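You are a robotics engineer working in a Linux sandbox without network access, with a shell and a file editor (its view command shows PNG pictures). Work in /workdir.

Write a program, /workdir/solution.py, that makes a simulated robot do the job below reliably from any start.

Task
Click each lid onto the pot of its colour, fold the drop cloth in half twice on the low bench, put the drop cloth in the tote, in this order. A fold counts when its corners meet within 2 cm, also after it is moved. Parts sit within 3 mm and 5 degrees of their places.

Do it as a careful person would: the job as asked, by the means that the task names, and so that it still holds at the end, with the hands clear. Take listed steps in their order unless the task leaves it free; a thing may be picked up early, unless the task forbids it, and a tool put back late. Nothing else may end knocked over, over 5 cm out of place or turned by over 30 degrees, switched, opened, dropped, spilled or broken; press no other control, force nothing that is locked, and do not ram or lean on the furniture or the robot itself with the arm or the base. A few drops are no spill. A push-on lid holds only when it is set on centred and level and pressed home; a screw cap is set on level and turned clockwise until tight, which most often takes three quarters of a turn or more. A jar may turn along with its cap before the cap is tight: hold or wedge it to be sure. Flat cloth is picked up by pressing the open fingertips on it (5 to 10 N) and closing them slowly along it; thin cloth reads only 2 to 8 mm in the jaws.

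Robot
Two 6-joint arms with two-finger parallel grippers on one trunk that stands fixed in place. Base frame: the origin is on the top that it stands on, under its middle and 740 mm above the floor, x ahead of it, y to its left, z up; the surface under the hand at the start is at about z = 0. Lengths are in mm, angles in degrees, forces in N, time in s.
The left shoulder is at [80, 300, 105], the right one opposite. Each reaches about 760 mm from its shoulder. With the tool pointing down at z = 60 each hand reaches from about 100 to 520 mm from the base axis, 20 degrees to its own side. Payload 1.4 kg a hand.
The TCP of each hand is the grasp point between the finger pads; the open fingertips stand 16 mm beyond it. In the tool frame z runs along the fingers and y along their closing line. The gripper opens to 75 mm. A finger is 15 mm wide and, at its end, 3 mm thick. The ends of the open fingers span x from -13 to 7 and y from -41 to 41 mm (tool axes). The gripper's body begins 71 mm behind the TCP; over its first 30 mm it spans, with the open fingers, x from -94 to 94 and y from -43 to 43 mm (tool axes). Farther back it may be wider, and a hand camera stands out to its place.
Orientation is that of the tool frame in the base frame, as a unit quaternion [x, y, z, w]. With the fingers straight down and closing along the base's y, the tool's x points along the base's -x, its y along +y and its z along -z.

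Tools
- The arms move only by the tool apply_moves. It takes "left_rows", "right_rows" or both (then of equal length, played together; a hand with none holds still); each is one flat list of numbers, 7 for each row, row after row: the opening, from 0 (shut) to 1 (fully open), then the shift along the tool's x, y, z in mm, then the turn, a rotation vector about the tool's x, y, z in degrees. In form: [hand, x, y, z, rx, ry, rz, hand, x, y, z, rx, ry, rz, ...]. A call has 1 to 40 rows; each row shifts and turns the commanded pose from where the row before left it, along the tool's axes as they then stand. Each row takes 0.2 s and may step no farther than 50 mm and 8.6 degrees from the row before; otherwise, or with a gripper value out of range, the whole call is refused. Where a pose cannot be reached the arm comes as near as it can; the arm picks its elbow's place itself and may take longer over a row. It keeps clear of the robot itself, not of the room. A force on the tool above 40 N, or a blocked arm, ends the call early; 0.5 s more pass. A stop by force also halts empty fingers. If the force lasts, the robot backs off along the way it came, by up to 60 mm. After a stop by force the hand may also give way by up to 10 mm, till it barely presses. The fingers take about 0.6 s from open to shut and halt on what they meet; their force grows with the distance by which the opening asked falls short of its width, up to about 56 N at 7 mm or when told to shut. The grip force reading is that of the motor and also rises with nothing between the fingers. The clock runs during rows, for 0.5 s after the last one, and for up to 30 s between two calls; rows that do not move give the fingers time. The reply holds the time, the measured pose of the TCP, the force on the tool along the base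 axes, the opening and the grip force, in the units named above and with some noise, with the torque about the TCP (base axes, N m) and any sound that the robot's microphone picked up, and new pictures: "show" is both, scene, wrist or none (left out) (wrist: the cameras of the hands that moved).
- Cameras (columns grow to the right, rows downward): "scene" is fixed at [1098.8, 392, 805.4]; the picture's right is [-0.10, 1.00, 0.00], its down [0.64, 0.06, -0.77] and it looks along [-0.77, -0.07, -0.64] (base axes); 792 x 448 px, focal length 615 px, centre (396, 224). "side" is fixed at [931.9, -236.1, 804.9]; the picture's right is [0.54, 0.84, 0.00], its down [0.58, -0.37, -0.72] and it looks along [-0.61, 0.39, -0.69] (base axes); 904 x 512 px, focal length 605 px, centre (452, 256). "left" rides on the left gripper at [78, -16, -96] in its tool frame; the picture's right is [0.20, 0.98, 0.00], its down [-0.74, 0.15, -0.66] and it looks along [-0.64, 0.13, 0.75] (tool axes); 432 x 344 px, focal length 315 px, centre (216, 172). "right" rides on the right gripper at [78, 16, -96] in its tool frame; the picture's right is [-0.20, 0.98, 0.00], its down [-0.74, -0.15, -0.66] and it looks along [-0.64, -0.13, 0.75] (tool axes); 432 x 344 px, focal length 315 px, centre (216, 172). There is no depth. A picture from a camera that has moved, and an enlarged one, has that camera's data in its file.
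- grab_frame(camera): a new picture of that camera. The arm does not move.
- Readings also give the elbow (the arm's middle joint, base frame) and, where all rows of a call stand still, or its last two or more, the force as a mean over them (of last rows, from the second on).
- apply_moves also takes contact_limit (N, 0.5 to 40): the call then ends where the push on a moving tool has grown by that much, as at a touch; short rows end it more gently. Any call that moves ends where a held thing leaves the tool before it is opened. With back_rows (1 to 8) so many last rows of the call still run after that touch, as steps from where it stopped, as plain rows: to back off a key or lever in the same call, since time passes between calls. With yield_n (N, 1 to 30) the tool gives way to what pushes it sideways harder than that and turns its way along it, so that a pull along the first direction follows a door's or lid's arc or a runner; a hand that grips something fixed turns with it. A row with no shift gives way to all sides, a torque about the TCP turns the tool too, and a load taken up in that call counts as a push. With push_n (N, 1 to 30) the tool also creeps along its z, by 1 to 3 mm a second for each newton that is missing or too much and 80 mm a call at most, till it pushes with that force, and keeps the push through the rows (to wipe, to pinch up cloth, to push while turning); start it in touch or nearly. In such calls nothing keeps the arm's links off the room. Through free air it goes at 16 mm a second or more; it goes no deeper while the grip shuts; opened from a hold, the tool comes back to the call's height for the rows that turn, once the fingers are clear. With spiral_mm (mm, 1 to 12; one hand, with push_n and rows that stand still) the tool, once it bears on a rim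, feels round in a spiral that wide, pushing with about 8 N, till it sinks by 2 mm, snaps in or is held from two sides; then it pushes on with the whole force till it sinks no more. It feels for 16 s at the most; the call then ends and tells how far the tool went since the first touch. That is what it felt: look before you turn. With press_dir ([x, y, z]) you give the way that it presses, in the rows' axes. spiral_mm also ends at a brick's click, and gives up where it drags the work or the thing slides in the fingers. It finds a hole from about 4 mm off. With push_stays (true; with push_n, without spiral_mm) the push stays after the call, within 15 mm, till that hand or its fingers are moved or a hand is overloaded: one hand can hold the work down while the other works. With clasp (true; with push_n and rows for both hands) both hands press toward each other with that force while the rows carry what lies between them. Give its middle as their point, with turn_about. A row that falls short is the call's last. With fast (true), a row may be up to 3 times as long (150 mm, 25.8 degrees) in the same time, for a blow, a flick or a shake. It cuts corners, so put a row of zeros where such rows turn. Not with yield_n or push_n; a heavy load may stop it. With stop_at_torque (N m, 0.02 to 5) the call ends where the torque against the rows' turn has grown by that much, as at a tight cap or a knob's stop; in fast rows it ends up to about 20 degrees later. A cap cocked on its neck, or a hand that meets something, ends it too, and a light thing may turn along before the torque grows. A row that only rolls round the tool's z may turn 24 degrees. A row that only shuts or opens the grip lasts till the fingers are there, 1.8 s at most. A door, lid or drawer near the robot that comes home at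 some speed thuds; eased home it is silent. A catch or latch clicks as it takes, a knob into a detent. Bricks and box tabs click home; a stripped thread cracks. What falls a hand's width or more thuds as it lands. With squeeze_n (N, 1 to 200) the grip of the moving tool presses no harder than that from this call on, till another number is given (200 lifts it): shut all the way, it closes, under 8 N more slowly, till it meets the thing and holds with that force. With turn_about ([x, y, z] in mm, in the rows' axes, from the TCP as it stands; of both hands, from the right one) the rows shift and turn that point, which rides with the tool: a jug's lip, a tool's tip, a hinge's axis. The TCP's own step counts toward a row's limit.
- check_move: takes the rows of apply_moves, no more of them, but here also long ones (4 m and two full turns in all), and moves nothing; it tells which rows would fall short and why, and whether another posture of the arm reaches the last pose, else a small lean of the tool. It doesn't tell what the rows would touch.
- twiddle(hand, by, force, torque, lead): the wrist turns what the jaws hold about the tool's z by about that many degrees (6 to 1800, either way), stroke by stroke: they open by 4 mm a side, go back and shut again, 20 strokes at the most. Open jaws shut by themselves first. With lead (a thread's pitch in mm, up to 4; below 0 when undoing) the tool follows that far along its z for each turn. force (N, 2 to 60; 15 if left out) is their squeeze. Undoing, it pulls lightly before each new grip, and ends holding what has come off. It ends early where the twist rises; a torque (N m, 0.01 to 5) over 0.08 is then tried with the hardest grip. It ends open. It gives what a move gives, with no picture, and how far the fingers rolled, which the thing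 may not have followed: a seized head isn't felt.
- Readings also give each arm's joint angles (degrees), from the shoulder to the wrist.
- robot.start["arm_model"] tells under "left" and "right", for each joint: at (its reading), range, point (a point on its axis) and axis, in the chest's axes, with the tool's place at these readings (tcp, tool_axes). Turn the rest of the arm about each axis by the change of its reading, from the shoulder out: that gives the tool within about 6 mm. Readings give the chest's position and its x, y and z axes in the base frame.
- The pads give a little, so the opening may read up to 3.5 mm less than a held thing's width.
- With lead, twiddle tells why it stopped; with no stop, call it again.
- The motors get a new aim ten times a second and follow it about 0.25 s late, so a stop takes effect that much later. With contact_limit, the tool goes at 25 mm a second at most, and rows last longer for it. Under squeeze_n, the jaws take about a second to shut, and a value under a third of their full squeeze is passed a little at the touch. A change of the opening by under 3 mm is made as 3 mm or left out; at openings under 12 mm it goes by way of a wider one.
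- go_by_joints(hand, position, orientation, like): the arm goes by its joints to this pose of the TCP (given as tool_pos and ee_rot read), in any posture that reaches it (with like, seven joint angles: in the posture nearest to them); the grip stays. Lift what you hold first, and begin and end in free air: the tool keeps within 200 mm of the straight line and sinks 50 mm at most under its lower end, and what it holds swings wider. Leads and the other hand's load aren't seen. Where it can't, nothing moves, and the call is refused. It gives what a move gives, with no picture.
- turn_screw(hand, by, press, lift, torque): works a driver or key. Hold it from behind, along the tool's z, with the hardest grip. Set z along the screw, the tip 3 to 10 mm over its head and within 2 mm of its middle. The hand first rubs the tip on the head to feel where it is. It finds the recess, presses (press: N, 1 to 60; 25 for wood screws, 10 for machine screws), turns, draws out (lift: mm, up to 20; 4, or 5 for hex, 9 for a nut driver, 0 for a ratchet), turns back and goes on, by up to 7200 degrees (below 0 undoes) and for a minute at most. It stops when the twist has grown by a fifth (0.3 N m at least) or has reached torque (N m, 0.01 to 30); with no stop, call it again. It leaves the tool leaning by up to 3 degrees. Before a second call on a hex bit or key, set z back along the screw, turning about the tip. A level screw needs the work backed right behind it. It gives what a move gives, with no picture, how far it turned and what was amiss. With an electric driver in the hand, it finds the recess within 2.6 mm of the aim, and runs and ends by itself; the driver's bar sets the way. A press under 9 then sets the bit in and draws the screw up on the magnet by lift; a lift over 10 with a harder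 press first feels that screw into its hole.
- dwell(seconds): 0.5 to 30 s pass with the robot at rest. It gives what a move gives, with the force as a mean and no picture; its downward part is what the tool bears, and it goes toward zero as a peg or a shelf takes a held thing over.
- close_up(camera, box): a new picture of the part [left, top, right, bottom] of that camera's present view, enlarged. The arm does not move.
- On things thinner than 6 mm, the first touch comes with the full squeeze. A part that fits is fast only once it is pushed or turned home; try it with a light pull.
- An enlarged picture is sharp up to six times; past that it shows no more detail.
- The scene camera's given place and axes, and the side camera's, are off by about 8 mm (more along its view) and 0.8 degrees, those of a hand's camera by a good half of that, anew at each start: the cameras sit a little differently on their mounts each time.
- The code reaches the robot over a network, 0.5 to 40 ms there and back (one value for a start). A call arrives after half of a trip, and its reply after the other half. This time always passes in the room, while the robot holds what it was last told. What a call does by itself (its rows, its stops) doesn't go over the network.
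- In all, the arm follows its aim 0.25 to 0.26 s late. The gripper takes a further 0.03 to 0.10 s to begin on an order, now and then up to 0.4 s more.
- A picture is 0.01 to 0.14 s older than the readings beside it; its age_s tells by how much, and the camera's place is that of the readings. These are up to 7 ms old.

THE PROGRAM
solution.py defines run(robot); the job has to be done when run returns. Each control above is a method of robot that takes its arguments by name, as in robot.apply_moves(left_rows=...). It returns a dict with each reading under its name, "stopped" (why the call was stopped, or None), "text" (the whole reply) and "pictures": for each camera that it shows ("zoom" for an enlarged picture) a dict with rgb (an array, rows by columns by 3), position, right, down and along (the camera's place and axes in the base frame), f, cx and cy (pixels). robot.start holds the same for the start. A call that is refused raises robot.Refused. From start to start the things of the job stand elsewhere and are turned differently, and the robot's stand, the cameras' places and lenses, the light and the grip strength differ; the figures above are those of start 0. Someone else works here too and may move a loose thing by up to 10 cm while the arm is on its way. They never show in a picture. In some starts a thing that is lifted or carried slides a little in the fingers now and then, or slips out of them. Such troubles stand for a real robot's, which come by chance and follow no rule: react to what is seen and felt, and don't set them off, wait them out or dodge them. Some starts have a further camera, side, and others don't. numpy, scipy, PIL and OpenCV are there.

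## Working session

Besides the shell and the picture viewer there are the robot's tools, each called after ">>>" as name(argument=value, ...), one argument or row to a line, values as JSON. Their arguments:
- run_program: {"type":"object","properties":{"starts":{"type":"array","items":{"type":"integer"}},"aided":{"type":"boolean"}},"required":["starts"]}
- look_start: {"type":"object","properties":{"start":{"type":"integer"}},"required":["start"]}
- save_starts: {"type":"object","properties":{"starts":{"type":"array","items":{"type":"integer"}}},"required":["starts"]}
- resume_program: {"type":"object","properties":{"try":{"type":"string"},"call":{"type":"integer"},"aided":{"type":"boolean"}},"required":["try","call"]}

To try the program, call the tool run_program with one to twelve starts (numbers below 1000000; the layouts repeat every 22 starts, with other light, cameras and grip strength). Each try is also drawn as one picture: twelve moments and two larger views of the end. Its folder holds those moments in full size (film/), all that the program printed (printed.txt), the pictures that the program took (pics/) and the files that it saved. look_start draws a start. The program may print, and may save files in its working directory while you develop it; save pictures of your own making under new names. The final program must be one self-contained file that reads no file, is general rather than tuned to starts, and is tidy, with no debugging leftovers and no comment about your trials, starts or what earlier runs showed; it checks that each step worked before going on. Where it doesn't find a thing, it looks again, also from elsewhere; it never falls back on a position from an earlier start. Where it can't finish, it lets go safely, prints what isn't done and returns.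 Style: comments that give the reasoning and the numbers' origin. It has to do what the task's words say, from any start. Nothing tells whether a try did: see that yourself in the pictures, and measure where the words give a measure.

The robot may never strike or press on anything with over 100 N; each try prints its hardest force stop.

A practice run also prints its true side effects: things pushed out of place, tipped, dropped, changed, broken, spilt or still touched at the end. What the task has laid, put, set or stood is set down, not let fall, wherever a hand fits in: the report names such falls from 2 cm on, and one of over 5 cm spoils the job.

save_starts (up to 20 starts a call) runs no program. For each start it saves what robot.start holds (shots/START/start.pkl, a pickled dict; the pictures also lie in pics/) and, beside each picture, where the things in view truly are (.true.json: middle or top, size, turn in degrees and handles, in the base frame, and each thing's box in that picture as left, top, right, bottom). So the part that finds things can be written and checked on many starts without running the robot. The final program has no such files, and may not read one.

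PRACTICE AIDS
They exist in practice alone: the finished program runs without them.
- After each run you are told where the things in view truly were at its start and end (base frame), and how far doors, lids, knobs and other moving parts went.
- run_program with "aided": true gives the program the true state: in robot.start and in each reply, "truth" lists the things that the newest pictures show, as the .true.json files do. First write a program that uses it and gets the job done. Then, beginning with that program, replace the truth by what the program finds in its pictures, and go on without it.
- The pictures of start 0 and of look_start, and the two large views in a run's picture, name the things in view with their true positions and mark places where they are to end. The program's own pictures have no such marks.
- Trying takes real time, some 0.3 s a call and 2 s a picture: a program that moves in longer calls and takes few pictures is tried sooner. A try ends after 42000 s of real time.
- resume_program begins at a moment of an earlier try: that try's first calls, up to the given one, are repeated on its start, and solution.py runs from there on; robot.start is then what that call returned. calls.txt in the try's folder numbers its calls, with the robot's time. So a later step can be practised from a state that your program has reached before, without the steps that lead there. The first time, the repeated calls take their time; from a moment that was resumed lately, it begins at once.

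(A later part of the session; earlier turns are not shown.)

```bash
cd /workdir; cat src/i_fold.py
```

```text
# ----------------------------------------------------------------------------
# Folding: the cloth hangs by one edge, its lower half is dragged onto the bench,
# and the hands come back over it to the lower edge.
# ----------------------------------------------------------------------------

HALF_LONG = LENGTH / 2 - 4  # the bend takes up a little
# A hanging edge digs in and rolls under, unless it is dragged for about 100 mm while it barely
# bears on the bench. The hands' way for that: ahead of where the edge comes to lie, and up from
# where it just touches.
DRAG_WAY = ((-85, 8), (115, -52))
# For the second fold the hands lift the far side and so drag the near one toward them, to about
# this far from where the far side lay. There the far hand reaches it.
DRAGGED = 190.0


def fit_edge(charts, frame, width):
    """The frame near this one whose open edge and sides part cloth from wood best, or None."""
    ahead, across, skew = grid(np.arange(-100, 171, 5), np.arange(-70, 71, 5), np.arange(-32, 33, 2) * DEG)
    frames = Frames(frame(ahead, width / 2 + across), frame.yaw + skew, frame.side)
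    frames.origin = frames(0, -width / 2)
    if not charts:
        return None
    # 1 is cloth, -1 wood, 0 unseen.
    evidence = np.clip(sum(2 * chart.cloth - chart.seen for chart in charts), -1, 1)
    pairs = [((7, at), (-7, at)) for at in np.linspace(10, width - 10, 20)]
    pairs += [((at, side + way), (at, side - way)) for at in np.linspace(10, 100, 7)
              for side, way in ((0, 7), (width, -7))]
    fits = sum(np.maximum(np.minimum(charts[0].at(evidence, frames(*inner)),
                                     -charts[0].at(evidence, frames(*outer))), 0) for inner, outer in pairs)
    fits -= np.abs(across) / 60  # with no side in view, the cloth is where it was meant to be
    near = fits > fits.max() - 1
    note('fit', fits.max(), near.sum(), frames.origin[near].mean(0), frames.origin[near].std(0), frames.yaw[near].mean() / DEG)
    if fits.max() < 8:
        return None
    return Frames(frames.origin[near].mean(0), frames.yaw[near].mean(), frame.side)


class Folder(Spreader):
    # A frame's origin is the far hand's corner of an edge; the rest of the cloth lies ahead.

    def inward(self, arm, frame):
        """The bisector of the edge's corner on this arm's side."""
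        return frame.yaw + (1 if arm is self.far else -1) * frame.side * np.pi / 4

    def corner_of(self, arm, frame, width):
        return Corner(frame(0, width * (arm is self.near)), self.inward(arm, frame))

    def frame_of(self, corners):
        """The frame whose edge runs between these two corners, and that edge's length."""
        far, near, side = corners[self.far].place, corners[self.near].place, self.near.side
        return Frames(at_height(far, 0), heading(near - far) - side * np.pi / 2, side), norm(near - far)

    def side_of(self, frame):
        """The frame of the far side of the cloth that is folded once."""
        return Frames(frame(HALF_LONG), frame.yaw + frame.side * np.pi / 2, frame.side)

    def fence(self, arm, frame, span):
        """The way from this hand to the other one on an edge."""
        return frame(0, span if arm is self.far else -span) - frame(0)

    def strain_at_corner(self, arm, frames, width, pinch, **options):
        corner = self.corner_of(arm, frames, width)
        return self.strain_at_bench(arm, pinch.place(corner), corner.inward + pinch.yaw, spread=15,
                                    opening=pinch.opening, alone=True, **options)[0]

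    def strain_at_edge(self, frames):
        return sum(self.strain_at_corner(arm, frames, WIDTH, nip(1, frames.side), both_ways=True,
                                         fence=self.fence(arm, frames, SHORT)) for arm in self.arms)

    def strain_at_end(self, frames):
        """At the end of the second fold the far arm is stretched and its wrist wound up, and the
        near arm is cramped."""
        side = self.side_of(frames)
        far, near = ((side(DRAGGED - 17, across) - arm.base)[..., :2]
                     for arm, across in ((self.far, 17), (self.near, HALF_LONG - 17)))
        roll = np.abs(wrap(heading(far) - frames.yaw + frames.side * np.pi / 4)) / DEG
        return (shortfall(-norm(far), -600, -750) / 8 + shortfall(norm(near), 260, 195) / 8
                + shortfall(-roll, -100, -150) / 4)

    def strain_of_both_folds(self, frames):
        side = self.side_of(frames)
        return self.strain_at_edge(frames) + self.strain_at_end(frames) + sum(
            self.strain_at_corner(arm, side, HALF_LONG, nip(2, -side.side)) for arm in self.arms)

    def plan_fold(self):
        """The frame in which the cloth's lower edge is to lie."""
        def lying(f):
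            # No finger comes to the fold's near end, so that may lie right at the bench's edge.
            rooms = [np.min([self.room(f(ahead, share * WIDTH), 45 * share) for share in np.linspace(0, 1, 4)], 0)
                     for ahead in (DRAG_WAY[0][0], -10, LENGTH / 4, LENGTH / 2)]
            return self.strain_at_end(f) + shortfall(rooms[0], 30, -5) / 5 + sum(
                shortfall(room, 50, 12) / 5 + shortfall(room, 25, 12) for room in rooms[1:])

        def holding(f):
            # If it must be, a hand begins its drag a little late.
            return sum(self.strain_aloft(arm, f(0.54 * LONG, across, 0.45 * LONG))
                       + np.minimum(*(self.strain_aloft(arm, f(DRAG_WAY[0][0] + late, across, LONG - 20)) + late / 2
                                      for late in (0, 30)))
                       for arm, across in ((self.far, 22), (self.near, WIDTH - 22)))

        def folding(f):
            return sum(self.strain_of_both_folds(Frames(f(ahead), f.yaw, f.side))
                       for ahead in (-10, 15)) / 2 - self.strain_at_end(f)

        return cheapest(self.frames(np.arange(-45, 46, 5), 10), lying, holding, folding)

    def carry_edge(self, frame, width, span, stops, sags=(0, 0), **options):
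        """Takes the held edge through these places (ahead, up); each hand lower by its sag."""
        ways = {arm: [frame(ahead, (width + side * span) / 2, up - sag) for ahead, up in stops]
                for arm, side, sag in zip((self.far, self.near), (-1, 1), sags)}
        self.carry(ways, **options)

    def look_back(self, arm, frame, width):
        """The hand turns about its fingertips till its camera sees the lower edge."""
        yaw, lean, swing = grid(np.arange(60, 151, 10), np.arange(-30, 46, 10), np.arange(-45, 46, 10))
        inward = np.sign(self.inward(arm, frame) - frame.yaw)
        tools = tool_axes(frame.yaw + inward * yaw * DEG, lean * DEG, swing * DEG)
        q, mount = arm.for_tip(arm.tip, tools), self.mounts[arm]
        edge = frame(*grid(np.array([-40, 20, 80]), np.linspace(-30, width + 30, 9)))
        seen = (edge - arm.tip) @ tools @ mount.tool.T + mount.tcp + mount.tool @ TIP
        # The shut fingers hide a wedge below their tips.
        across, down = np.moveaxis(mount.pixel(seen) - mount.pixel(mount.tcp + mount.tool @ TIP), -1, 0)
        share = (mount.shows(seen, 8) & (np.abs(across) > 0.6 * down + 15)).mean(1)
        cost = (30 * (1 - share) + yaw / 30 + np.hypot(lean, swing) / 20
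                + shortfall(arm.room_in_joints(q) / DEG, 12, 5)
                + shortfall(self.gap_between(arm, q), 40, 20) / 4)
        best = cost.argmin()
        note('look back', arm.name, cost[best], share[best], yaw[best], lean[best], swing[best])
        if np.isfinite(cost[best]) and share[best] > 0.15:
            _, axes = pose_line(arm.pose, (arm.pose[0], tools[best]))
            path = arm.for_tip(arm.tip, axes)
            self.follow({arm: path if arm.room_in_joints(path).min() > 0 else joint_line(arm.q, q[best])})
            return self.hand_shot(arm)
        return None

    def lay_lower_half(self, frame, width, span, hang, sags, wishes):
        """Gives the frame in which the lower edge has come to lie, if it shows."""
        (back, high), (ahead, low) = DRAG_WAY
        self.carry_edge(frame, width, span, [(back, hang + 30)], sags, wishes=wishes, speed=180,
                        rest=2, ease=GENTLY)
        see(self, 'hang')
        self.carry_edge(frame, width, span, [(back + 3, hang + high), (ahead, hang + low),
                                             (0.55 * hang, 0.5 * hang)], sags, speed=130)
        shots = [self.look_back(arm, frame, width) for arm in (self.far, self.near)]
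        charts = [self.chart(shot, frame(50, width / 2), width / 2 + 130, 2.5) for shot in shots if shot]
        see(self, 'half')
        return fit_edge(charts, frame, width)

    def left_behind(self, arm, corner):
        """Raises a pinch, inward so that it draws at nothing, and looks whether a lower layer
        still lies there."""
        inward = along(corner.inward)
        self.carry({arm: [arm.tip + 30 * UP + 45 * inward]}, speed=80)
        chart = self.chart(self.hand_shot(arm), corner.place, 70, 1.0)
        offsets, eye = chart.places - corner.place, chart.shot.place
        wedge = offsets @ inward > np.abs(offsets @ np.cross(UP, inward)) - 8
        # The held tips stick out of the jaws by up to 25 mm. Lines of sight beyond that are clear.
        passing = chart.places + (eye - chart.places) * arm.tip[2] / eye[2]
        wedge &= (passing - arm.tip) @ inward < -28
        note('behind', chart.cloth[wedge].sum(), 'of', chart.seen[wedge].sum())
        return chart.cloth[wedge].sum() > 100

    def take_stack(self, arm, corner, pinch, layered=False, **options):
        """Pinches all the layers at a corner that lies about there. Gives the corner as seen."""
        for _ in range(5):
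            tool, chart = self.approach(arm, corner, pinch, **options)
            seen = chart.stack(corner, 40)
            if not seen:
                self.set_jaws({arm: JAW})
                shot = self.look_at(arm, corner.place, corner.inward, self.drapes(50))
                corner = shot and self.chart(shot, corner.place, 170).stack(corner, 105) or corner
            elif norm(seen.place - corner.place) > 25:
                corner = seen
            elif self.close_on(arm, seen, pinch, tool):
                if not (layered and self.left_behind(arm, seen)):
                    return seen
                self.set_down_on({arm: seen})
                corner = seen
        raise Trouble("a corner of the cloth is not to be had")

    def find_lower_corners(self, frame, width, span):
        """The hands creep back toward the lower edge till their cameras have its corners."""
        found = {}
        for ahead, up in ((60, 50), (35, 30), (15, 25)):
            self.carry_edge(frame, width, span, [(ahead, up)], speed=80)
            for arm in self.arms:
                expected = self.corner_of(arm, frame, width)
                corner = self.chart(self.hand_shot(arm), expected.place, 90, 0.75).stack(expected, 45)
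                note('lower', arm.name, expected.place, corner)
                if corner and corner.hemmed:
                    found[arm] = corner
            if len(found) == 2:
                break
        return found

    def span_of(self, width):
        """The hands' distance when they hold an edge of this width."""
        return width - sum(arm.hold.inset[0] for arm in self.arms)

    def double_over(self, frame, width, strain, both_ways=False):
        """Brings the held edge over the lower one. Gives that one's corners, if they lie flat
        and where the strain of what follows is low."""
        arms, span, hang = (self.far, self.near), self.span_of(width), LONG - 11
        wishes = {arm: self.plan_touch(arm, frame(25, (width + side * span) / 2),
                                       self.inward(arm, frame) + arm.hold.yaw, alone=True, both_ways=both_ways,
                                       fence=self.fence(arm, frame, span))
                  for arm, side in zip(arms, (-1, 1))}
        aimed, lower, least = frame, {}, strain(frame)[0]
        sags = np.zeros(2)  # how much lower each hand must go
        for attempt in range(7):
            if self.near.tip[2] < 300:
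                self.carry_edge(aimed, width, span - 15, [(60, 120), (130, 0.75 * hang), (20, hang + 30)],
                                wishes=wishes, speed=180)
            laid = self.lay_lower_half(aimed, width, span, hang, sags, wishes)
            if not laid:
                continue
            if max(norm(laid(0, at) - frame(0, at)) for at in (0, width)) < 50 + 10 * attempt:
                # Held cloth hangs straight down, so the hands must stay lower than they are
                # ahead, or the bend rolls too far.
                self.carry_edge(laid, width, span, [(0.5 * hang, 0.45 * hang), (0.3 * hang, 0.26 * hang)],
                                speed=130)
                lower = self.find_lower_corners(laid, width, span)
                if len(lower) == 2:
                    laid = self.frame_of(lower)[0]
                    note('strain', strain(laid)[0], 'planned', least)
                    if strain(laid)[0] < least + 10 * (1 + attempt):
                        return lower
            # A side that hangs short touches late, and so lands too far ahead.
            ahead, across = np.transpose([frame.measure(laid(0, at)) - [0, at] for at in (0, width)])
            note('laid', ahead, across, 'sags', sags)
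            # It lands 2 mm farther back for each mm of sag, and a tilt swings it sideways.
            change = np.clip(sags + 0.45 * ahead, -45, 85) - sags
            sags = sags + change
            aimed = Frames(aimed(0, -across.mean() - 1.5 * (change[0] - change[1])), frame.yaw, frame.side)
        # A hold that is twisted after all folds its side of the cloth over.
        for arm in arms:
            arm.hold.fit &= arm in lower
        return None

    def change_ends(self, lower):
        """The hands put their worn holds down and nip the lower corners. Gives their distance."""
        frame, width = self.frame_of(lower)
        self.carry_edge(frame, width, self.span_of(width), [(130, 80), (145, 30)], speed=130)
        self.let_go(self.arms, 45)
        see(self, 'put')
        self.pat(lower)
        taken = {arm: self.take_stack(arm, lower[arm], nip(1, frame.side), spread=15, both_ways=True,
                                      fence=self.fence(arm, frame, width - 20))
                 for arm in (self.far, self.near)}
        for arm in self.arms:
            arm.hold.neat = arm.hold.fit = True
        see(self, 'nipped')
        return self.frame_of(taken)[1]

    def set_down_on(self, lower):
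        """Lets the held corners go onto these, which the last of the way may draw along."""
        def tips(up):
            return {arm: c.place + turn(2, c.inward) @ arm.hold.inset + up * UP for arm, c in lower.items()}

        self.carry({arm: [tip] for arm, tip in tips(18).items()}, speed=50, rest=1)
        for arm, corner in lower.items():
            lower[arm] = self.chart(self.hand_shot(arm), corner.place, 80, 0.75).stack(corner, 22) or corner
            see(self, 'near', arm, lower[arm], False)
        self.carry({arm: [tip] for arm, tip in tips(9).items()}, speed=50, rest=1)
        for arm, tip in tips(7).items():
            self.settle(arm, tip, 2, 3)
            note('placed', arm.name, arm.tip - tip, 'yaw off', wrap(yaw_of(arm.pose[1]) - lower[arm].inward - arm.hold.yaw) / DEG, 'inset', arm.hold.inset, 'lower', lower[arm], 'clear', self.clearance(arm, arm.q, touch=30))
            see(self, 'placed', arm, lower[arm])
        see(self, 'placed')
        self.let_go(list(lower), 45)

    def pat(self, corners):
        """A pinch leaves its corner curled up. The hands stroke it outward and down."""
        def move(speed, *stops):
            self.carry({arm: [c.place + inset * along(c.inward) + up * UP for inset, up in stops]
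                        for arm, c in corners.items()}, speed=speed, rest=1)

        self.set_jaws({arm: 14 for arm in corners}, 2)
        move(90, (46, 40), (44, 19))
        move(40, (20, 10), (14, 3))
        for arm in corners:
            self.bear(arm, -6 * UP)
            note('pat', arm.name, (arm.tip - corners[arm].place) @ turn(2, corners[arm].inward), self.reply[arm.name + '_force'])
            self.bear(arm, 0 * UP, 2)
        move(90, (12, 20), (12, 45))
        self.set_jaws({arm: 45 for arm in corners})

    def fold_once(self):
        """Gives the two pairs of open corners."""
        frame = self.plan_fold()
        for _ in range(3):
            self.take_short_edge()
            save(self, 'short')
            lower = self.double_over(frame, WIDTH, self.strain_at_edge, both_ways=True)
            if lower:
                width = self.change_ends(lower)
                save(self, 'nipped', width=width, frame=frame)
                lower = self.double_over(frame, width, self.strain_of_both_folds)
            if lower:
                break
        else:
            raise Trouble("the cloth's lower edge does not lie flat")
        self.set_down_on(lower)
        see(self, 'folded')
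        self.pat(lower)
        see(self, 'patted')
        for arm in self.arms:
            keep(self, self.hand_shot(arm), 'patted')
        self.carry({arm: [at_height(arm.tip, 110)] for arm in self.arms})
        save(self, 'once', lower=lower)
        return lower

    # -- the second fold ------------------------------------------------------

    def upright(self, arm, tip, yaw, last, beside=None, fence=None):
        """The posture for the fingertips at this place and about this yaw that tilts the hand
        least, and keeps off the other arm's posture or behind a fence."""
        off, tilt, way = grid(np.arange(-45, 46, 15), np.arange(0, 61, 6), np.arange(0, 360, 20))
        tools = (from_rotvec(np.cross(along(way * DEG), UP) * tilt[:, None] * DEG)
                 @ tool_axes(yaw + off * DEG))
        # Out of reach, the hand stays short of the place.
        for short in (0, 15, 30, 45, 60):
            q = arm.for_tip(tip - short * unit(at_height(tip - arm.base, 0)), tools)
            cost = (np.abs(off) / 5 + tilt / 8 + shortfall(arm.room_in_joints(q) / DEG, 14, 5) / 2
                    + np.nan_to_num(norm(q - last)) / (30 * DEG))
            if fence is not None:
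                cost += shortfall(norm(fence) - self.bulge(arm, tools, fence, 10), 90, 40) / 8
            good = np.isfinite(cost)
            q, cost = q[good], cost[good]
            if good.any():
                cost += shortfall(self.clearance(arm, q, 30, touch=30), 20, 5) / 3
                if beside is not None:
                    cost += shortfall(self.gap_between(arm, q, beside), 35, 5) / 3
            if np.isfinite(cost).any():
                return q[cost.argmin()]
        raise Trouble(f"the {arm.name} hand finds no room over the cloth")

    def turn_over(self, side, stops, speed=100):
        """Takes the held side through its stops: the far and the near hand's places, and how much
        of the turn is done. A nip stays untwisted if its hand makes a quarter turn on the way."""
        far, near = self.far, self.near
        postures = {arm: [arm.q] for arm in (far, near)}
        for far_tip, near_tip, turned in stops:
            yaws = {arm: self.inward(arm, side) + 2 * turned * (side.yaw - self.inward(arm, side))
                    - side.side * np.pi / 2 for arm in postures}
            postures[far].append(self.upright(far, far_tip, yaws[far], postures[far][-1],
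                                              fence=near_tip - far_tip))
            postures[near].append(self.upright(near, near_tip, yaws[near], postures[near][-1],
                                               beside=postures[far][-1]))
        paths = {arm: through(postures[arm], 10) for arm in postures}
        note('turn', stops[-1], 'gap', self.gap_between(far, paths[far], paths[near]).min(), [np.arccos(-a.forward(paths[a][9::10])[1][:, 2, 2]) / DEG for a in paths])
        if not self.follow(paths, speed, rest=1):
            raise Trouble(f"the cloth was not carried through: {self.stop}")

    def turn_side(self, side, width, stops):
        """The same for stops ahead of the side, up and turned, with a little slack."""
        self.turn_over(side, [(side(ahead, 23, up), side(ahead, width - 23, up), turned)
                              for ahead, up, turned in stops])

    def take_side(self, side):
        """Nips the far side's two corners: the open ones first, since the other pinch draws at
        the cloth and could part them."""
        far, near, pinch = self.far, self.near, nip(2, -side.side)
        self.among(self.drapes(50), lambda: self.park(side(0, HALF_LONG)[None], [far]))
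        corners = {arm: self.corner_of(arm, side, HALF_LONG) for arm in self.arms}
        corners[near] = self.take_stack(near, corners[near], pinch, layered=True, spread=15)
        place = pinch.place(corners[far])
        tool = self.plan_touch(far, place, corners[far].inward + pinch.yaw, spread=15,
                               opening=pinch.opening, alone=True)
        aside = self.upright(near, near.tip, yaw_of(near.pose[1]), near.q,
                             beside=far.for_tip(place + 20 * UP, tool))
        self.follow({near: joint_line(near.q, aside)}, 80)
        corners[far] = self.take_stack(far, corners[far], pinch, spread=15)
        return corners

    def find_stacks(self, side, width):
        """The hands creep on till their cameras have the lower side's corners."""
        edge, found = Frames(side(DRAGGED), side.yaw + np.pi, -side.side), {}
        for back, up, turned in ((100, 62, 0.85), (70, 38, 1), (50, 28, 1)):
            self.turn_side(Frames(edge.origin, side.yaw, side.side), width, [(-back, up, turned)])
            for arm in self.arms:
                expected = self.corner_of(arm, edge, width)
                seen = self.chart(self.hand_shot(arm), expected.place, 110, 1.0).stack(expected, 45)
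                if seen:
                    found[arm] = seen
            if found:
                edge.origin = edge.origin + np.mean([
                    corner.place - self.corner_of(arm, edge, width).place for arm, corner in found.items()], 0)
            see(self, 'creep')
        return {arm: found.get(arm) or self.corner_of(arm, edge, width) for arm in self.arms}

    def fold_again(self, lower):
        far, near = self.far, self.near
        frame, length = self.frame_of(lower)
        corners = self.take_side(self.side_of(frame))
        side, width = self.frame_of(corners)
        see(self, 'side %d' % width)
        self.turn_side(side, width, [(35, 45, 0), (0, 110, 0.1), (-30, length - 160, 0.25)])
        see(self, 'dragged')
        self.turn_side(side, width, [(DRAGGED - 150, 115, 0.55)])
        return self.end_fold(side, width)

    def end_fold(self, side, width):
        far, near = self.far, self.near
        lower = self.find_stacks(side, width)
        tips = {arm: c.place + arm.hold.inset[0] * along(c.inward) + 11 * UP for arm, c in lower.items()}
        # The open corners matter most, so the far hand gives way if the side is too short. It
        # also stays 10 mm back: a top half that overhangs would keep the fingers off the lower.
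        apart = tips[far] - 10 * along(side.yaw) - tips[near]
        tips[far] = tips[near] + unit(apart) * min(norm(apart), width - 30)
        self.turn_over(side, [(tips[far] + 3 * UP, tips[near] + 3 * UP, 1)], 50)
        for arm, tip in tips.items():
            self.settle(arm, tip, 2, 3)
            note('placed', arm.name, arm.tip - tip, 'yaw off', wrap(yaw_of(arm.pose[1]) - lower[arm].inward) / DEG, 'level', np.arcsin(arm.pose[1][2, 1]) / DEG)
        see(self, 'placed')
        self.lift_off(self.arms)
        for arm in self.arms:
            keep(self, self.hand_shot(arm), 'folded')
        see(self, 'folded')
        self.pat({near: lower[near]})
        see(self, 'patted')
        keep(self, self.hand_shot(near), 'patted')
        save(self, 'twice', lower=lower)
        return lower

    def lift_off(self, arms):
        """Opens the jaws just enough for the cloth to drop out, and draws the hands straight up."""
        self.set_jaws({arm: 20 for arm in arms}, 2)
        for arm in arms:
            arm.hold = None
            arm.wish = arm.pose[1]
        self.carry({arm: [arm.tip + 45 * UP] for arm in arms}, speed=80)
        self.set_jaws({arm: 45 for arm in arms})
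```

```bash
cd /workdir; cat src/j_stow.py src/z_run.py; cat exp/util.py; cat exp/lab_nip.py exp/n2.py exp/lab_twist.py; cat mk.sh cl.sh full.sh build.py
```

```text
# ----------------------------------------------------------------------------
# Stowing: only one arm reaches into the tote. Hung from one hand the layers would fan out,
# so the hand drags the cloth over the rim, where friction keeps them together.
# ----------------------------------------------------------------------------

# The fingertips' ways in the tote's axes: along its length, toward its far wall, and up. They are
# low, or the side corners would hang and tuck under. The last legs swing the cloth round, till its
# long side lies along the tote's. Led by the fold's end, the open corners run 150 mm to the side
# and must still cross the near wall; led by the centre, they trail and need a wider swing.
WAY_BY_FOLD_END = ((-5, -150, 80), (3, -80, 72), (18, 0, 55), (55, 62, 35), (118, 78, 25))
WAY_BY_CENTRE = ((-45, -145, 82), (-45, -60, 74), (-25, 66, 52), (45, 80, 36), (118, 80, 26))
HITCH = 180.0  # dragged by a corner, the cloth turns like a trailer of this length


class Stower(Folder):
    def plan_drag(self, arm, stops, trail):
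        """Postures for these stops. The hand turns along with the cloth, which at first trails
        at this heading."""
        tail, tip, postures = arm.tip + HITCH * along(trail), arm.tip, [arm.q]
        for stop in stops:
            for tip in np.linspace(tip, stop, 10):
                tail = tip + HITCH * unit(at_height(tail - tip, 0))
            postures.append(self.upright(arm, stop, heading(tail - tip) + arm.hold.yaw, postures[-1]))
        return postures

    def cloth_on_rim(self):
        """How long a part of the tote's rim shows its colour to no fixed camera."""
        tote, middle = self.tote, Tote.HALF - Tote.WALL / 2
        turning = np.array([(1, 1), (-1, 1), (-1, -1), (1, -1), (1, 1)]) * middle
        rim = tote.place + np.c_[through(turning, 25), np.full(100, Tote.HEIGHT)] @ tote.axes.T
        seen, blue = np.zeros((2, 100), bool)
        for shot in self.fixed_shots(box_corners(tote.place + 30 * UP, [220, 200, 30])):
            keep(self, shot, 'rim')
            near = rim[:, None] + np.vstack([4 * RING[::12], 9 * RING[::12], -8 * UP])
            seen |= shot.sees(rim)
            blue |= shot.sees(rim) & (shot.sample(shot.scores["blue"], near).max(1) > 0.4)
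        note('rim', seen.sum(), np.flatnonzero(seen & ~blue))
        return (seen & ~blue).mean() * 4 * middle.sum()

    def strain_of_stow(self, arm, lower):
        """The leading corner may lie 20 mm farther out, or 10 mm nearer the tote, than it seems."""
        corner, pinch, _ = self.plan_stow(lower)
        return self.strain_at_bench(arm, pinch.place(corner) + 20 * unit(corner.place - arm.base),
                                    corner.inward + np.pi, 20, opening=pinch.opening, alone=True
                                    )[0][0] + shortfall(self.room(corner.place), 45, 20) / 3

    def draw_in(self, lower, taker):
        """The near hand presses on the cloth and slides it to where the taker reaches it."""
        def shifted(shift):
            return {arm: Corner(corner.place + shift, corner.inward) for arm, corner in lower.items()}

        arm, (frame, width) = self.near, self.frame_of(lower)
        outline = frame(*grid(np.array([0, -WIDTH / 2]), np.array([0, width])))
        shift = min((length * way for length in (50, 85, 120) for way in RING[::3]), key=lambda shift: (
            self.strain_of_stow(taker, shifted(shift)) + norm(shift) / 25
            + shortfall(self.room(outline + shift), 30, -np.inf).sum() / 3))
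        place = outline.mean(0) + 55 * unit(shift)  # ahead of the middle, so that it does not turn
        tool = self.plan_touch(arm, place, heading(place - arm.base), opening=40)
        self.set_jaws({arm: 40})
        self.among(self.drapes(35), lambda: self.travel(arm, arm.for_tip(place + 42 * UP, tool)))
        # The arm gives 3 mm to the newton, so this presses with about 6 N and lags by 25 mm.
        for stop in (-12 * UP, shift + 25 * unit(shift) - 12 * UP, shift + 60 * UP):
            self.straight(arm, place + stop - tool @ TIP, tool, speed=60, rest=1)
            note('slide', shift, arm.tip, self.reply[arm.name + '_force'])
        self.among(self.drapes(50), lambda: self.park(outline + shift, [arm]))
        return shifted(shift)

    def plan_stow(self, lower):
        """Of the two closed corners, the one that points at the tote leads: a pinch there need
        not get every layer, since the folds join them. Gives it, its pinch and the hand's stops."""
        tote, (frame, width) = self.tote, self.frame_of(lower)
        if along(frame.yaw) @ (tote.place - frame(0)) > 0:
            corner, pinch, way = lower[self.far], scoop(26, np.pi), WAY_BY_FOLD_END
        else:
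            corner = Corner(frame(-WIDTH / 2), self.inward(self.far, frame))
            pinch, way = scoop(20, np.pi), WAY_BY_CENTRE
        signs = np.sign([tote.axes[:, 0] @ (frame(0) - frame(0, width)),
                         tote.axes[:, 1] @ (tote.place - corner.place), 1])
        stops = at_height(tote.place, 0) + way * signs @ tote.axes.T
        # The first pull keeps within 60 degrees of the corner's own way, or it would fold it over.
        off = np.clip(wrap(heading(stops[0] - corner.place) - corner.inward - np.pi), -60 * DEG, 60 * DEG)
        first = pinch.place(corner) - 50 * along(corner.inward + off)
        first[2] = np.clip(120 - self.room(first), 25, 85)
        return corner, pinch, [first, *stops]

    def stow(self, lower):
        """Whether the cloth has come to lie within the tote's walls."""
        self.look_for_tote()
        tote = self.tote
        arm = min(self.arms, key=lambda arm: norm(arm.base - tote.place))
        if self.strain_of_stow(arm, lower) > 22:
            lower = self.draw_in(lower, arm)
        corner, pinch, stops = self.plan_stow(lower)
        corner = self.take_stack(arm, corner, pinch, layered=True, spread=20)
        see(self, 'scooped')
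        postures = self.plan_drag(arm, stops, corner.inward)
        for k in range(1, len(postures)):
            path = through(postures[k - 1:k + 1], 12)
            note('clear', self.clearance(arm, path, touch=30).min())
            if not self.follow({arm: path}, 90, rest=1):
                raise Trouble(f"the cloth was not carried through: {self.stop}")
            see(self, 'stow %d' % k)
        # Raising the hand draws the cloth's tail in.
        for up in (100, 130):
            if self.cloth_on_rim() > 25:
                high = self.upright(arm, at_height(arm.tip, up), yaw_of(arm.pose[1]), arm.q)
                self.follow({arm: through([arm.q, high, arm.q], 12)}, 90, rest=1)
                see(self, 'drawn')
        self.lift_off([arm])
        self.carry({arm: [at_height(arm.tip - 30 * unit(at_height(arm.tip - arm.base, 0)), 130)]})
        self.among(self.drapes(70), lambda: self.park(square_round(tote.place, 150, 100, 30), [arm]))
        see(self, 'stowed')
        return self.cloth_on_rim() <= 25


# ----------------------------------------------------------------------------
# The job
# ----------------------------------------------------------------------------

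PATIENCE = 1700.0  # s on the robot's clock, after which the cloth gets no new attempt


def put_cloth_away(worker):
    """Gives what could not be done. After a setback the cloth is taken up as it lies."""
    for attempt in itertools.count(1):
        try:
            if not any(arm.hold for arm in worker.arms):
                worker.look_for_tote()
            inside = worker.stow(worker.fold_again(worker.fold_once()))
            return [] if inside else ["the cloth hangs over the tote's rim"]
        except SETBACKS as trouble:
            note('TROUBLE', trouble, '' if isinstance(trouble, Trouble) else traceback.format_exc())
            see(worker, 'trouble')
            last = worker.reply["clock"] > PATIENCE or attempt > 40
            with suppress(*SETBACKS):
                worker.regroup(last)
            if last:
                return [f"the cloth is not folded and stowed: {trouble}"]


def run(robot):
    worker = Stower(robot)
    worker.survey()
    undone = worker.fit_lids()
    save(worker, 'lids')
    undone += put_cloth_away(worker)
    print("Not done: " + "; ".join(undone) if undone else "Done.")
CLOSE=[True]
def V(*a): return np.array(a,float)
def truth_corners(m): return np.array([t for t in m.robot.truth if t['name']=='drop cloth'][0]['own_corners'])
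def see(m,text,arm=None,corner=None,shoot=True):
    if arm:
        if not (m.robot.truth and CLOSE[0]): return
        if shoot: keep(m,m.hand_shot(arm),text)
        c=truth_corners(m);R=turn(2,corner.inward);ks=np.flatnonzero(norm(c-corner.place)<70)
        return note('  #',text,arm.name,'tip',(arm.tip-corner.place)@R,'o',arm.opening,{int(k):((c[k]-corner.place)@R).round().astype(int).tolist() for k in ks})
    if not m.robot.truth: return note('##',text,'t=%.0f'%m.reply['clock'])
    t=[]
    for s in m.fixed_shots():
        keep(m,s,text);t=[t for t in m.robot.truth if t['name']=='drop cloth'] or t
    if not t: note('##',text,'not in view');return
    c=np.array(t[0]['own_corners'])
    note('##',text,'t=%.0f'%m.reply['clock'],c.astype(int).tolist(),'sides',norm(c-np.roll(c,-1,0)).astype(int),[(a.name[0],int(norm(c-a.tip).argmin()),int(norm(c-a.tip).min()),a.opening,'F' if a.hold.fit else 'N' if a.hold.neat else 'r') for a in m.arms if a.hold])
def setup(robot,run='085_start19',name='short'):
    m=load(robot,run,Stower,name);m.take(robot.start)
    for a in m.arms: a.wound=np.zeros(6)
    return m
def put(m):
    frame=m.plan_fold();frame.origin=frame(15)
    lower=m.double_over(frame,WIDTH,m.strain_at_edge,both_ways=True)
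    f,width=m.frame_of(lower)
    m.carry_edge(f,width,m.span_of(width),[(130,80),(145,30)],speed=130)
    m.let_go(m.arms,45)
    return frame,lower
def mknip(side,inner,follow,tilt,outer=9):
    o=inner+outer;i=inner-o/2
    return Pinch(i,o,i+follow*o/2,side*90*DEG,tilt*DEG)
def trial(m,lower,ps):
    f,width=m.frame_of(lower)
    for arm in (m.far,m.near):
        note('TRIAL',arm.name,ps)
        lower[arm]=m.take_stack(arm,lower[arm],mknip(f.side,*ps),spread=15,both_ways=True,fence=m.fence(arm,f,width-20))
    start={a:at_height(a.tip,0) for a in m.arms}
    m.carry({a:[start[a]+110*UP+50*along(f.yaw)] for a in m.arms})
    m.carry({a:[start[a]+30*UP+10*along(f.yaw),start[a]+7*UP] for a in m.arms},speed=90,rest=1)
    for a in m.arms: see(m,'down',a,lower[a])
    m.lift_off(m.arms)
    for a in m.arms: see(m,'rel',a,lower[a])
def square(m,arm,corner,top,low,layers=2,force=4,more=3,**options):
    m.hand_shot(arm);c=truth_corners(m);d=at_height(c[top]-c[low],0)
    off=np.clip(wrap(heading(d)-corner.inward),-45*DEG,45*DEG);w=along(corner.inward+off);n=d@w
    note('SQUARE',arm.name,'d',d@turn(2,corner.inward),'n',n)
    if n<5: return
    o=n+30;p=Pinch(o/2-2,o,0,90*DEG,np.arctan(1.5*layers/o))
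    tool,chart=m.approach(arm,Corner(corner.place,corner.inward+off),p,spread=15,both_ways=True,**options)
    seen=chart.stack(corner,30) or corner;see(m,'before',arm,seen,False)
    tool=from_rotvec(np.cross(w,UP)*p.tilt)@tool
    m.press_on(arm,p.place(Corner(seen.place,heading(w))),tool,force);see(m,'pressed',arm,seen)
    y=at_height(tool[:,1],0);y*=np.sign(y@w)
    m.draw_finger(arm,-(n+more)*y);see(m,'drawn',arm,seen)
    m.bear(arm,0*UP,2);m.dip(arm,-40);see(m,'after',arm,seen)
def fold1(m):
    frame=m.plan_fold();frame.origin=frame(15)
    lower=m.double_over(frame,WIDTH,m.strain_at_edge,both_ways=True)
    width=m.change_ends(lower)
    lower=m.double_over(frame,width,m.strain_of_both_folds)
    m.set_down_on(lower);see(m,'folded')
    for a in m.arms: see(m,'rel',a,lower[a])
    m.pat(lower);see(m,'patted')
    return lower
def main(robot):
    m=setup(robot);lower=fold1(m);f,width=m.frame_of(lower)
    for a,t,l in ((m.left,3,0),(m.right,2,1)):
        square(m,a,lower[a],t,l,fence=m.fence(a,f,width-20));see(m,'squared')
    m.carry({arm:[at_height(arm.tip,110)] for arm in m.arms})
    lower=m.fold_again(lower)
    m.among(m.drapes(50),lambda:m.park(lower[m.near].place[None],[m.far]))
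    square(m,m.near,lower[m.near],1,0,4);see(m,'squared')
    m.pat({m.near:lower[m.near]});see(m,'end',m.near,lower[m.near])
def spread(m):
    c=truth_corners(m);d=c[:,None]-c;return 'MAX %.0f xy %.0f'%(norm(d).max(),norm(d[...,:2]).max())
def drag(m,arm,stops,yaws=None,speed=90):
    tail,tip=arm.tip+170*along(yaw_of(arm.pose[1])-arm.hold.yaw),arm.tip
    for k,stop in enumerate(stops):
        for tip in np.linspace(tip,stop,10): tail=tip+170*unit(at_height(tail-tip,0))
        yaw=heading(tail-tip)+arm.hold.yaw if yaws is None else yaws[k]*DEG
        q=m.upright(arm,tip,yaw,arm.q);path=through([arm.q,q],12)
        m.follow({arm:path},speed,rest=1);see(m,'s%d'%k);note(spread(m),'tip',tip,'yaw %.0f want %.0f'%(yaw_of(arm.pose[1])/DEG,wrap(yaw)/DEG),'clear %.0f'%m.clearance(arm,path,touch=30).min())
def finish(m,arm):
    m.lift_off([arm]);m.follow({arm:joint_line(arm.q,m.upright(arm,at_height(arm.tip,130),yaw_of(arm.pose[1]),arm.q))})
    m.among(m.drapes(50),lambda:m.park(m.tote.place[None],[arm]));see(m,'end');note(spread(m))
def setup(robot,run='062_start4'):
    m=load(robot,run,Stower,'twice');m.take(robot.start)
    frame,width=m.frame_of(m.lower);note(frame.origin,frame.yaw/DEG,width,frame.side)
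    u=m.tote.axes[:,0]*np.sign(m.tote.axes[0,0]);v=np.cross(UP,u)
    m.among(m.drapes(50),lambda:m.park(frame(0)[None],[m.right]))
    return m,frame,width,lambda p,q,z:at_height(m.tote.place,z)+p*u+q*v
def wide(m,a,c,inset,opening,yaw=0,force=8,tilt=0):
    p=Pinch(inset,opening,inset,yaw*DEG,tilt*DEG);tool,chart=m.approach(a,c,p,spread=10,both_ways=True)
    tool=from_rotvec(np.cross(along(c.inward),UP)*p.tilt)@tool
    m.squeeze_on(a,p.place(c)+3*UP,tool,force);a.hold=Hold(a,c,p);keep(m,m.hand_shot(a),'shut');see(m,'shut');note(spread(m),'o',a.opening)
def iron(m,a,shift,opening=70,force=5):
    m.dip(a,a.tip[2]-6);rest=a.aim;m.bear(a,-force*UP,rest)
    step=np.r_[np.linalg.solve(a.jacobian(a.q,a.tip)[:,:3],shift),0,0,0];t=np.linspace(0,1,9)[1:]
    m.send({a:a.aim+t[:,None]*step},{a:t*opening/JAW});m.bear(a,0*UP,rest+step,2);a.hold=None
    keep(m,m.hand_shot(a),'ironed');note(spread(m))
    m.follow({a:a.inverse(*pose_line(a.pose,(a.pose[0]+80*UP,a.pose[1]),12))},80)
    m.among(m.drapes(50),lambda:m.park(m.tote.place[None],[a]));see(m,'end');note(spread(m))

def twist(m,a,start,goal,angle,deep=-6):
    yaws=heading(start-a.base)-angle/2+np.linspace(0,1,25)*angle
    tools=tool_axes(yaws);tips=np.linspace(start,goal,25)+deep*UP
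    m.set_jaws({a:JAW})
    m.among(m.drapes(35),lambda:m.travel(a,a.for_tip(start+42*UP,tools[0])))
    m.straight(a,tips[0]-tools[0]@TIP,tools[0],speed=60,rest=1);note('press',a.tip,m.reply[a.name+'_force'])
    path=a.for_tip(tips,tools)
    for part in (path[:13],path[12:]):
        m.follow({a:np.vstack([a.q,part[1:]])},100,rest=1);note('press',a.tip,m.reply[a.name+'_force']);see(m,'tw');note(spread(m))
    m.straight(a,a.pose[0]+50*UP,speed=80)
def cstow(m,c,way,T):
    a=m.left
    c=m.take_stack(a,c,scoop(20,np.pi),layered=True,spread=20);see(m,'scooped');note(spread(m))
    postures=m.plan_drag(a,[T(*w) for w in way],c.inward)
    for k in range(1,len(postures)):
        m.follow({a:through(postures[k-1:k+1],12)},90,rest=1);see(m,'stow %d'%k);note(spread(m))
    finish(m,a)
cd /workdir; cat exp/util.py - > exp/_x.py; python3 build.py exp/_x.py
cd /workdir; (sed -n '1,/^def run/p' src/z_run.py | sed '$d' | sed "s/^PATIENCE = [0-9.]*/PATIENCE = ${1:-800}/"; cat <<'E'
def main(robot):
    m = Stower(robot)
    m.survey()
    save(m, 'lids')
    print(put_cloth_away(m))
E
) | sh mk.sh
cd /workdir; sed 's/^def run(robot)/def main(robot)/' src/z_run.py | sh mk.sh
import sys,glob,re
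src=''.join(open(f).read() for f in sorted(glob.glob('/workdir/src/[a-y]_*.py')))
open('/workdir/dev/lib.py','w').write(src+'\ndef note(*a): print(*a)\ndef keep(*a): pass\ndef see(*a): pass\ndef save(*a,**k): pass\n')
if len(sys.argv)>1:
    open('/workdir/solution.py','w').write(src+'\n\n'+open('/workdir/dev/devtools.py').read()+'\n\n'+open(sys.argv[1]).read())
else:
    src+=open(glob.glob('/workdir/src/z_*.py')[0]).read()
    open('/workdir/solution.py','w').write(re.sub(r'(?m)^ *(note|keep|see|save)\(.*\n','',src))
```

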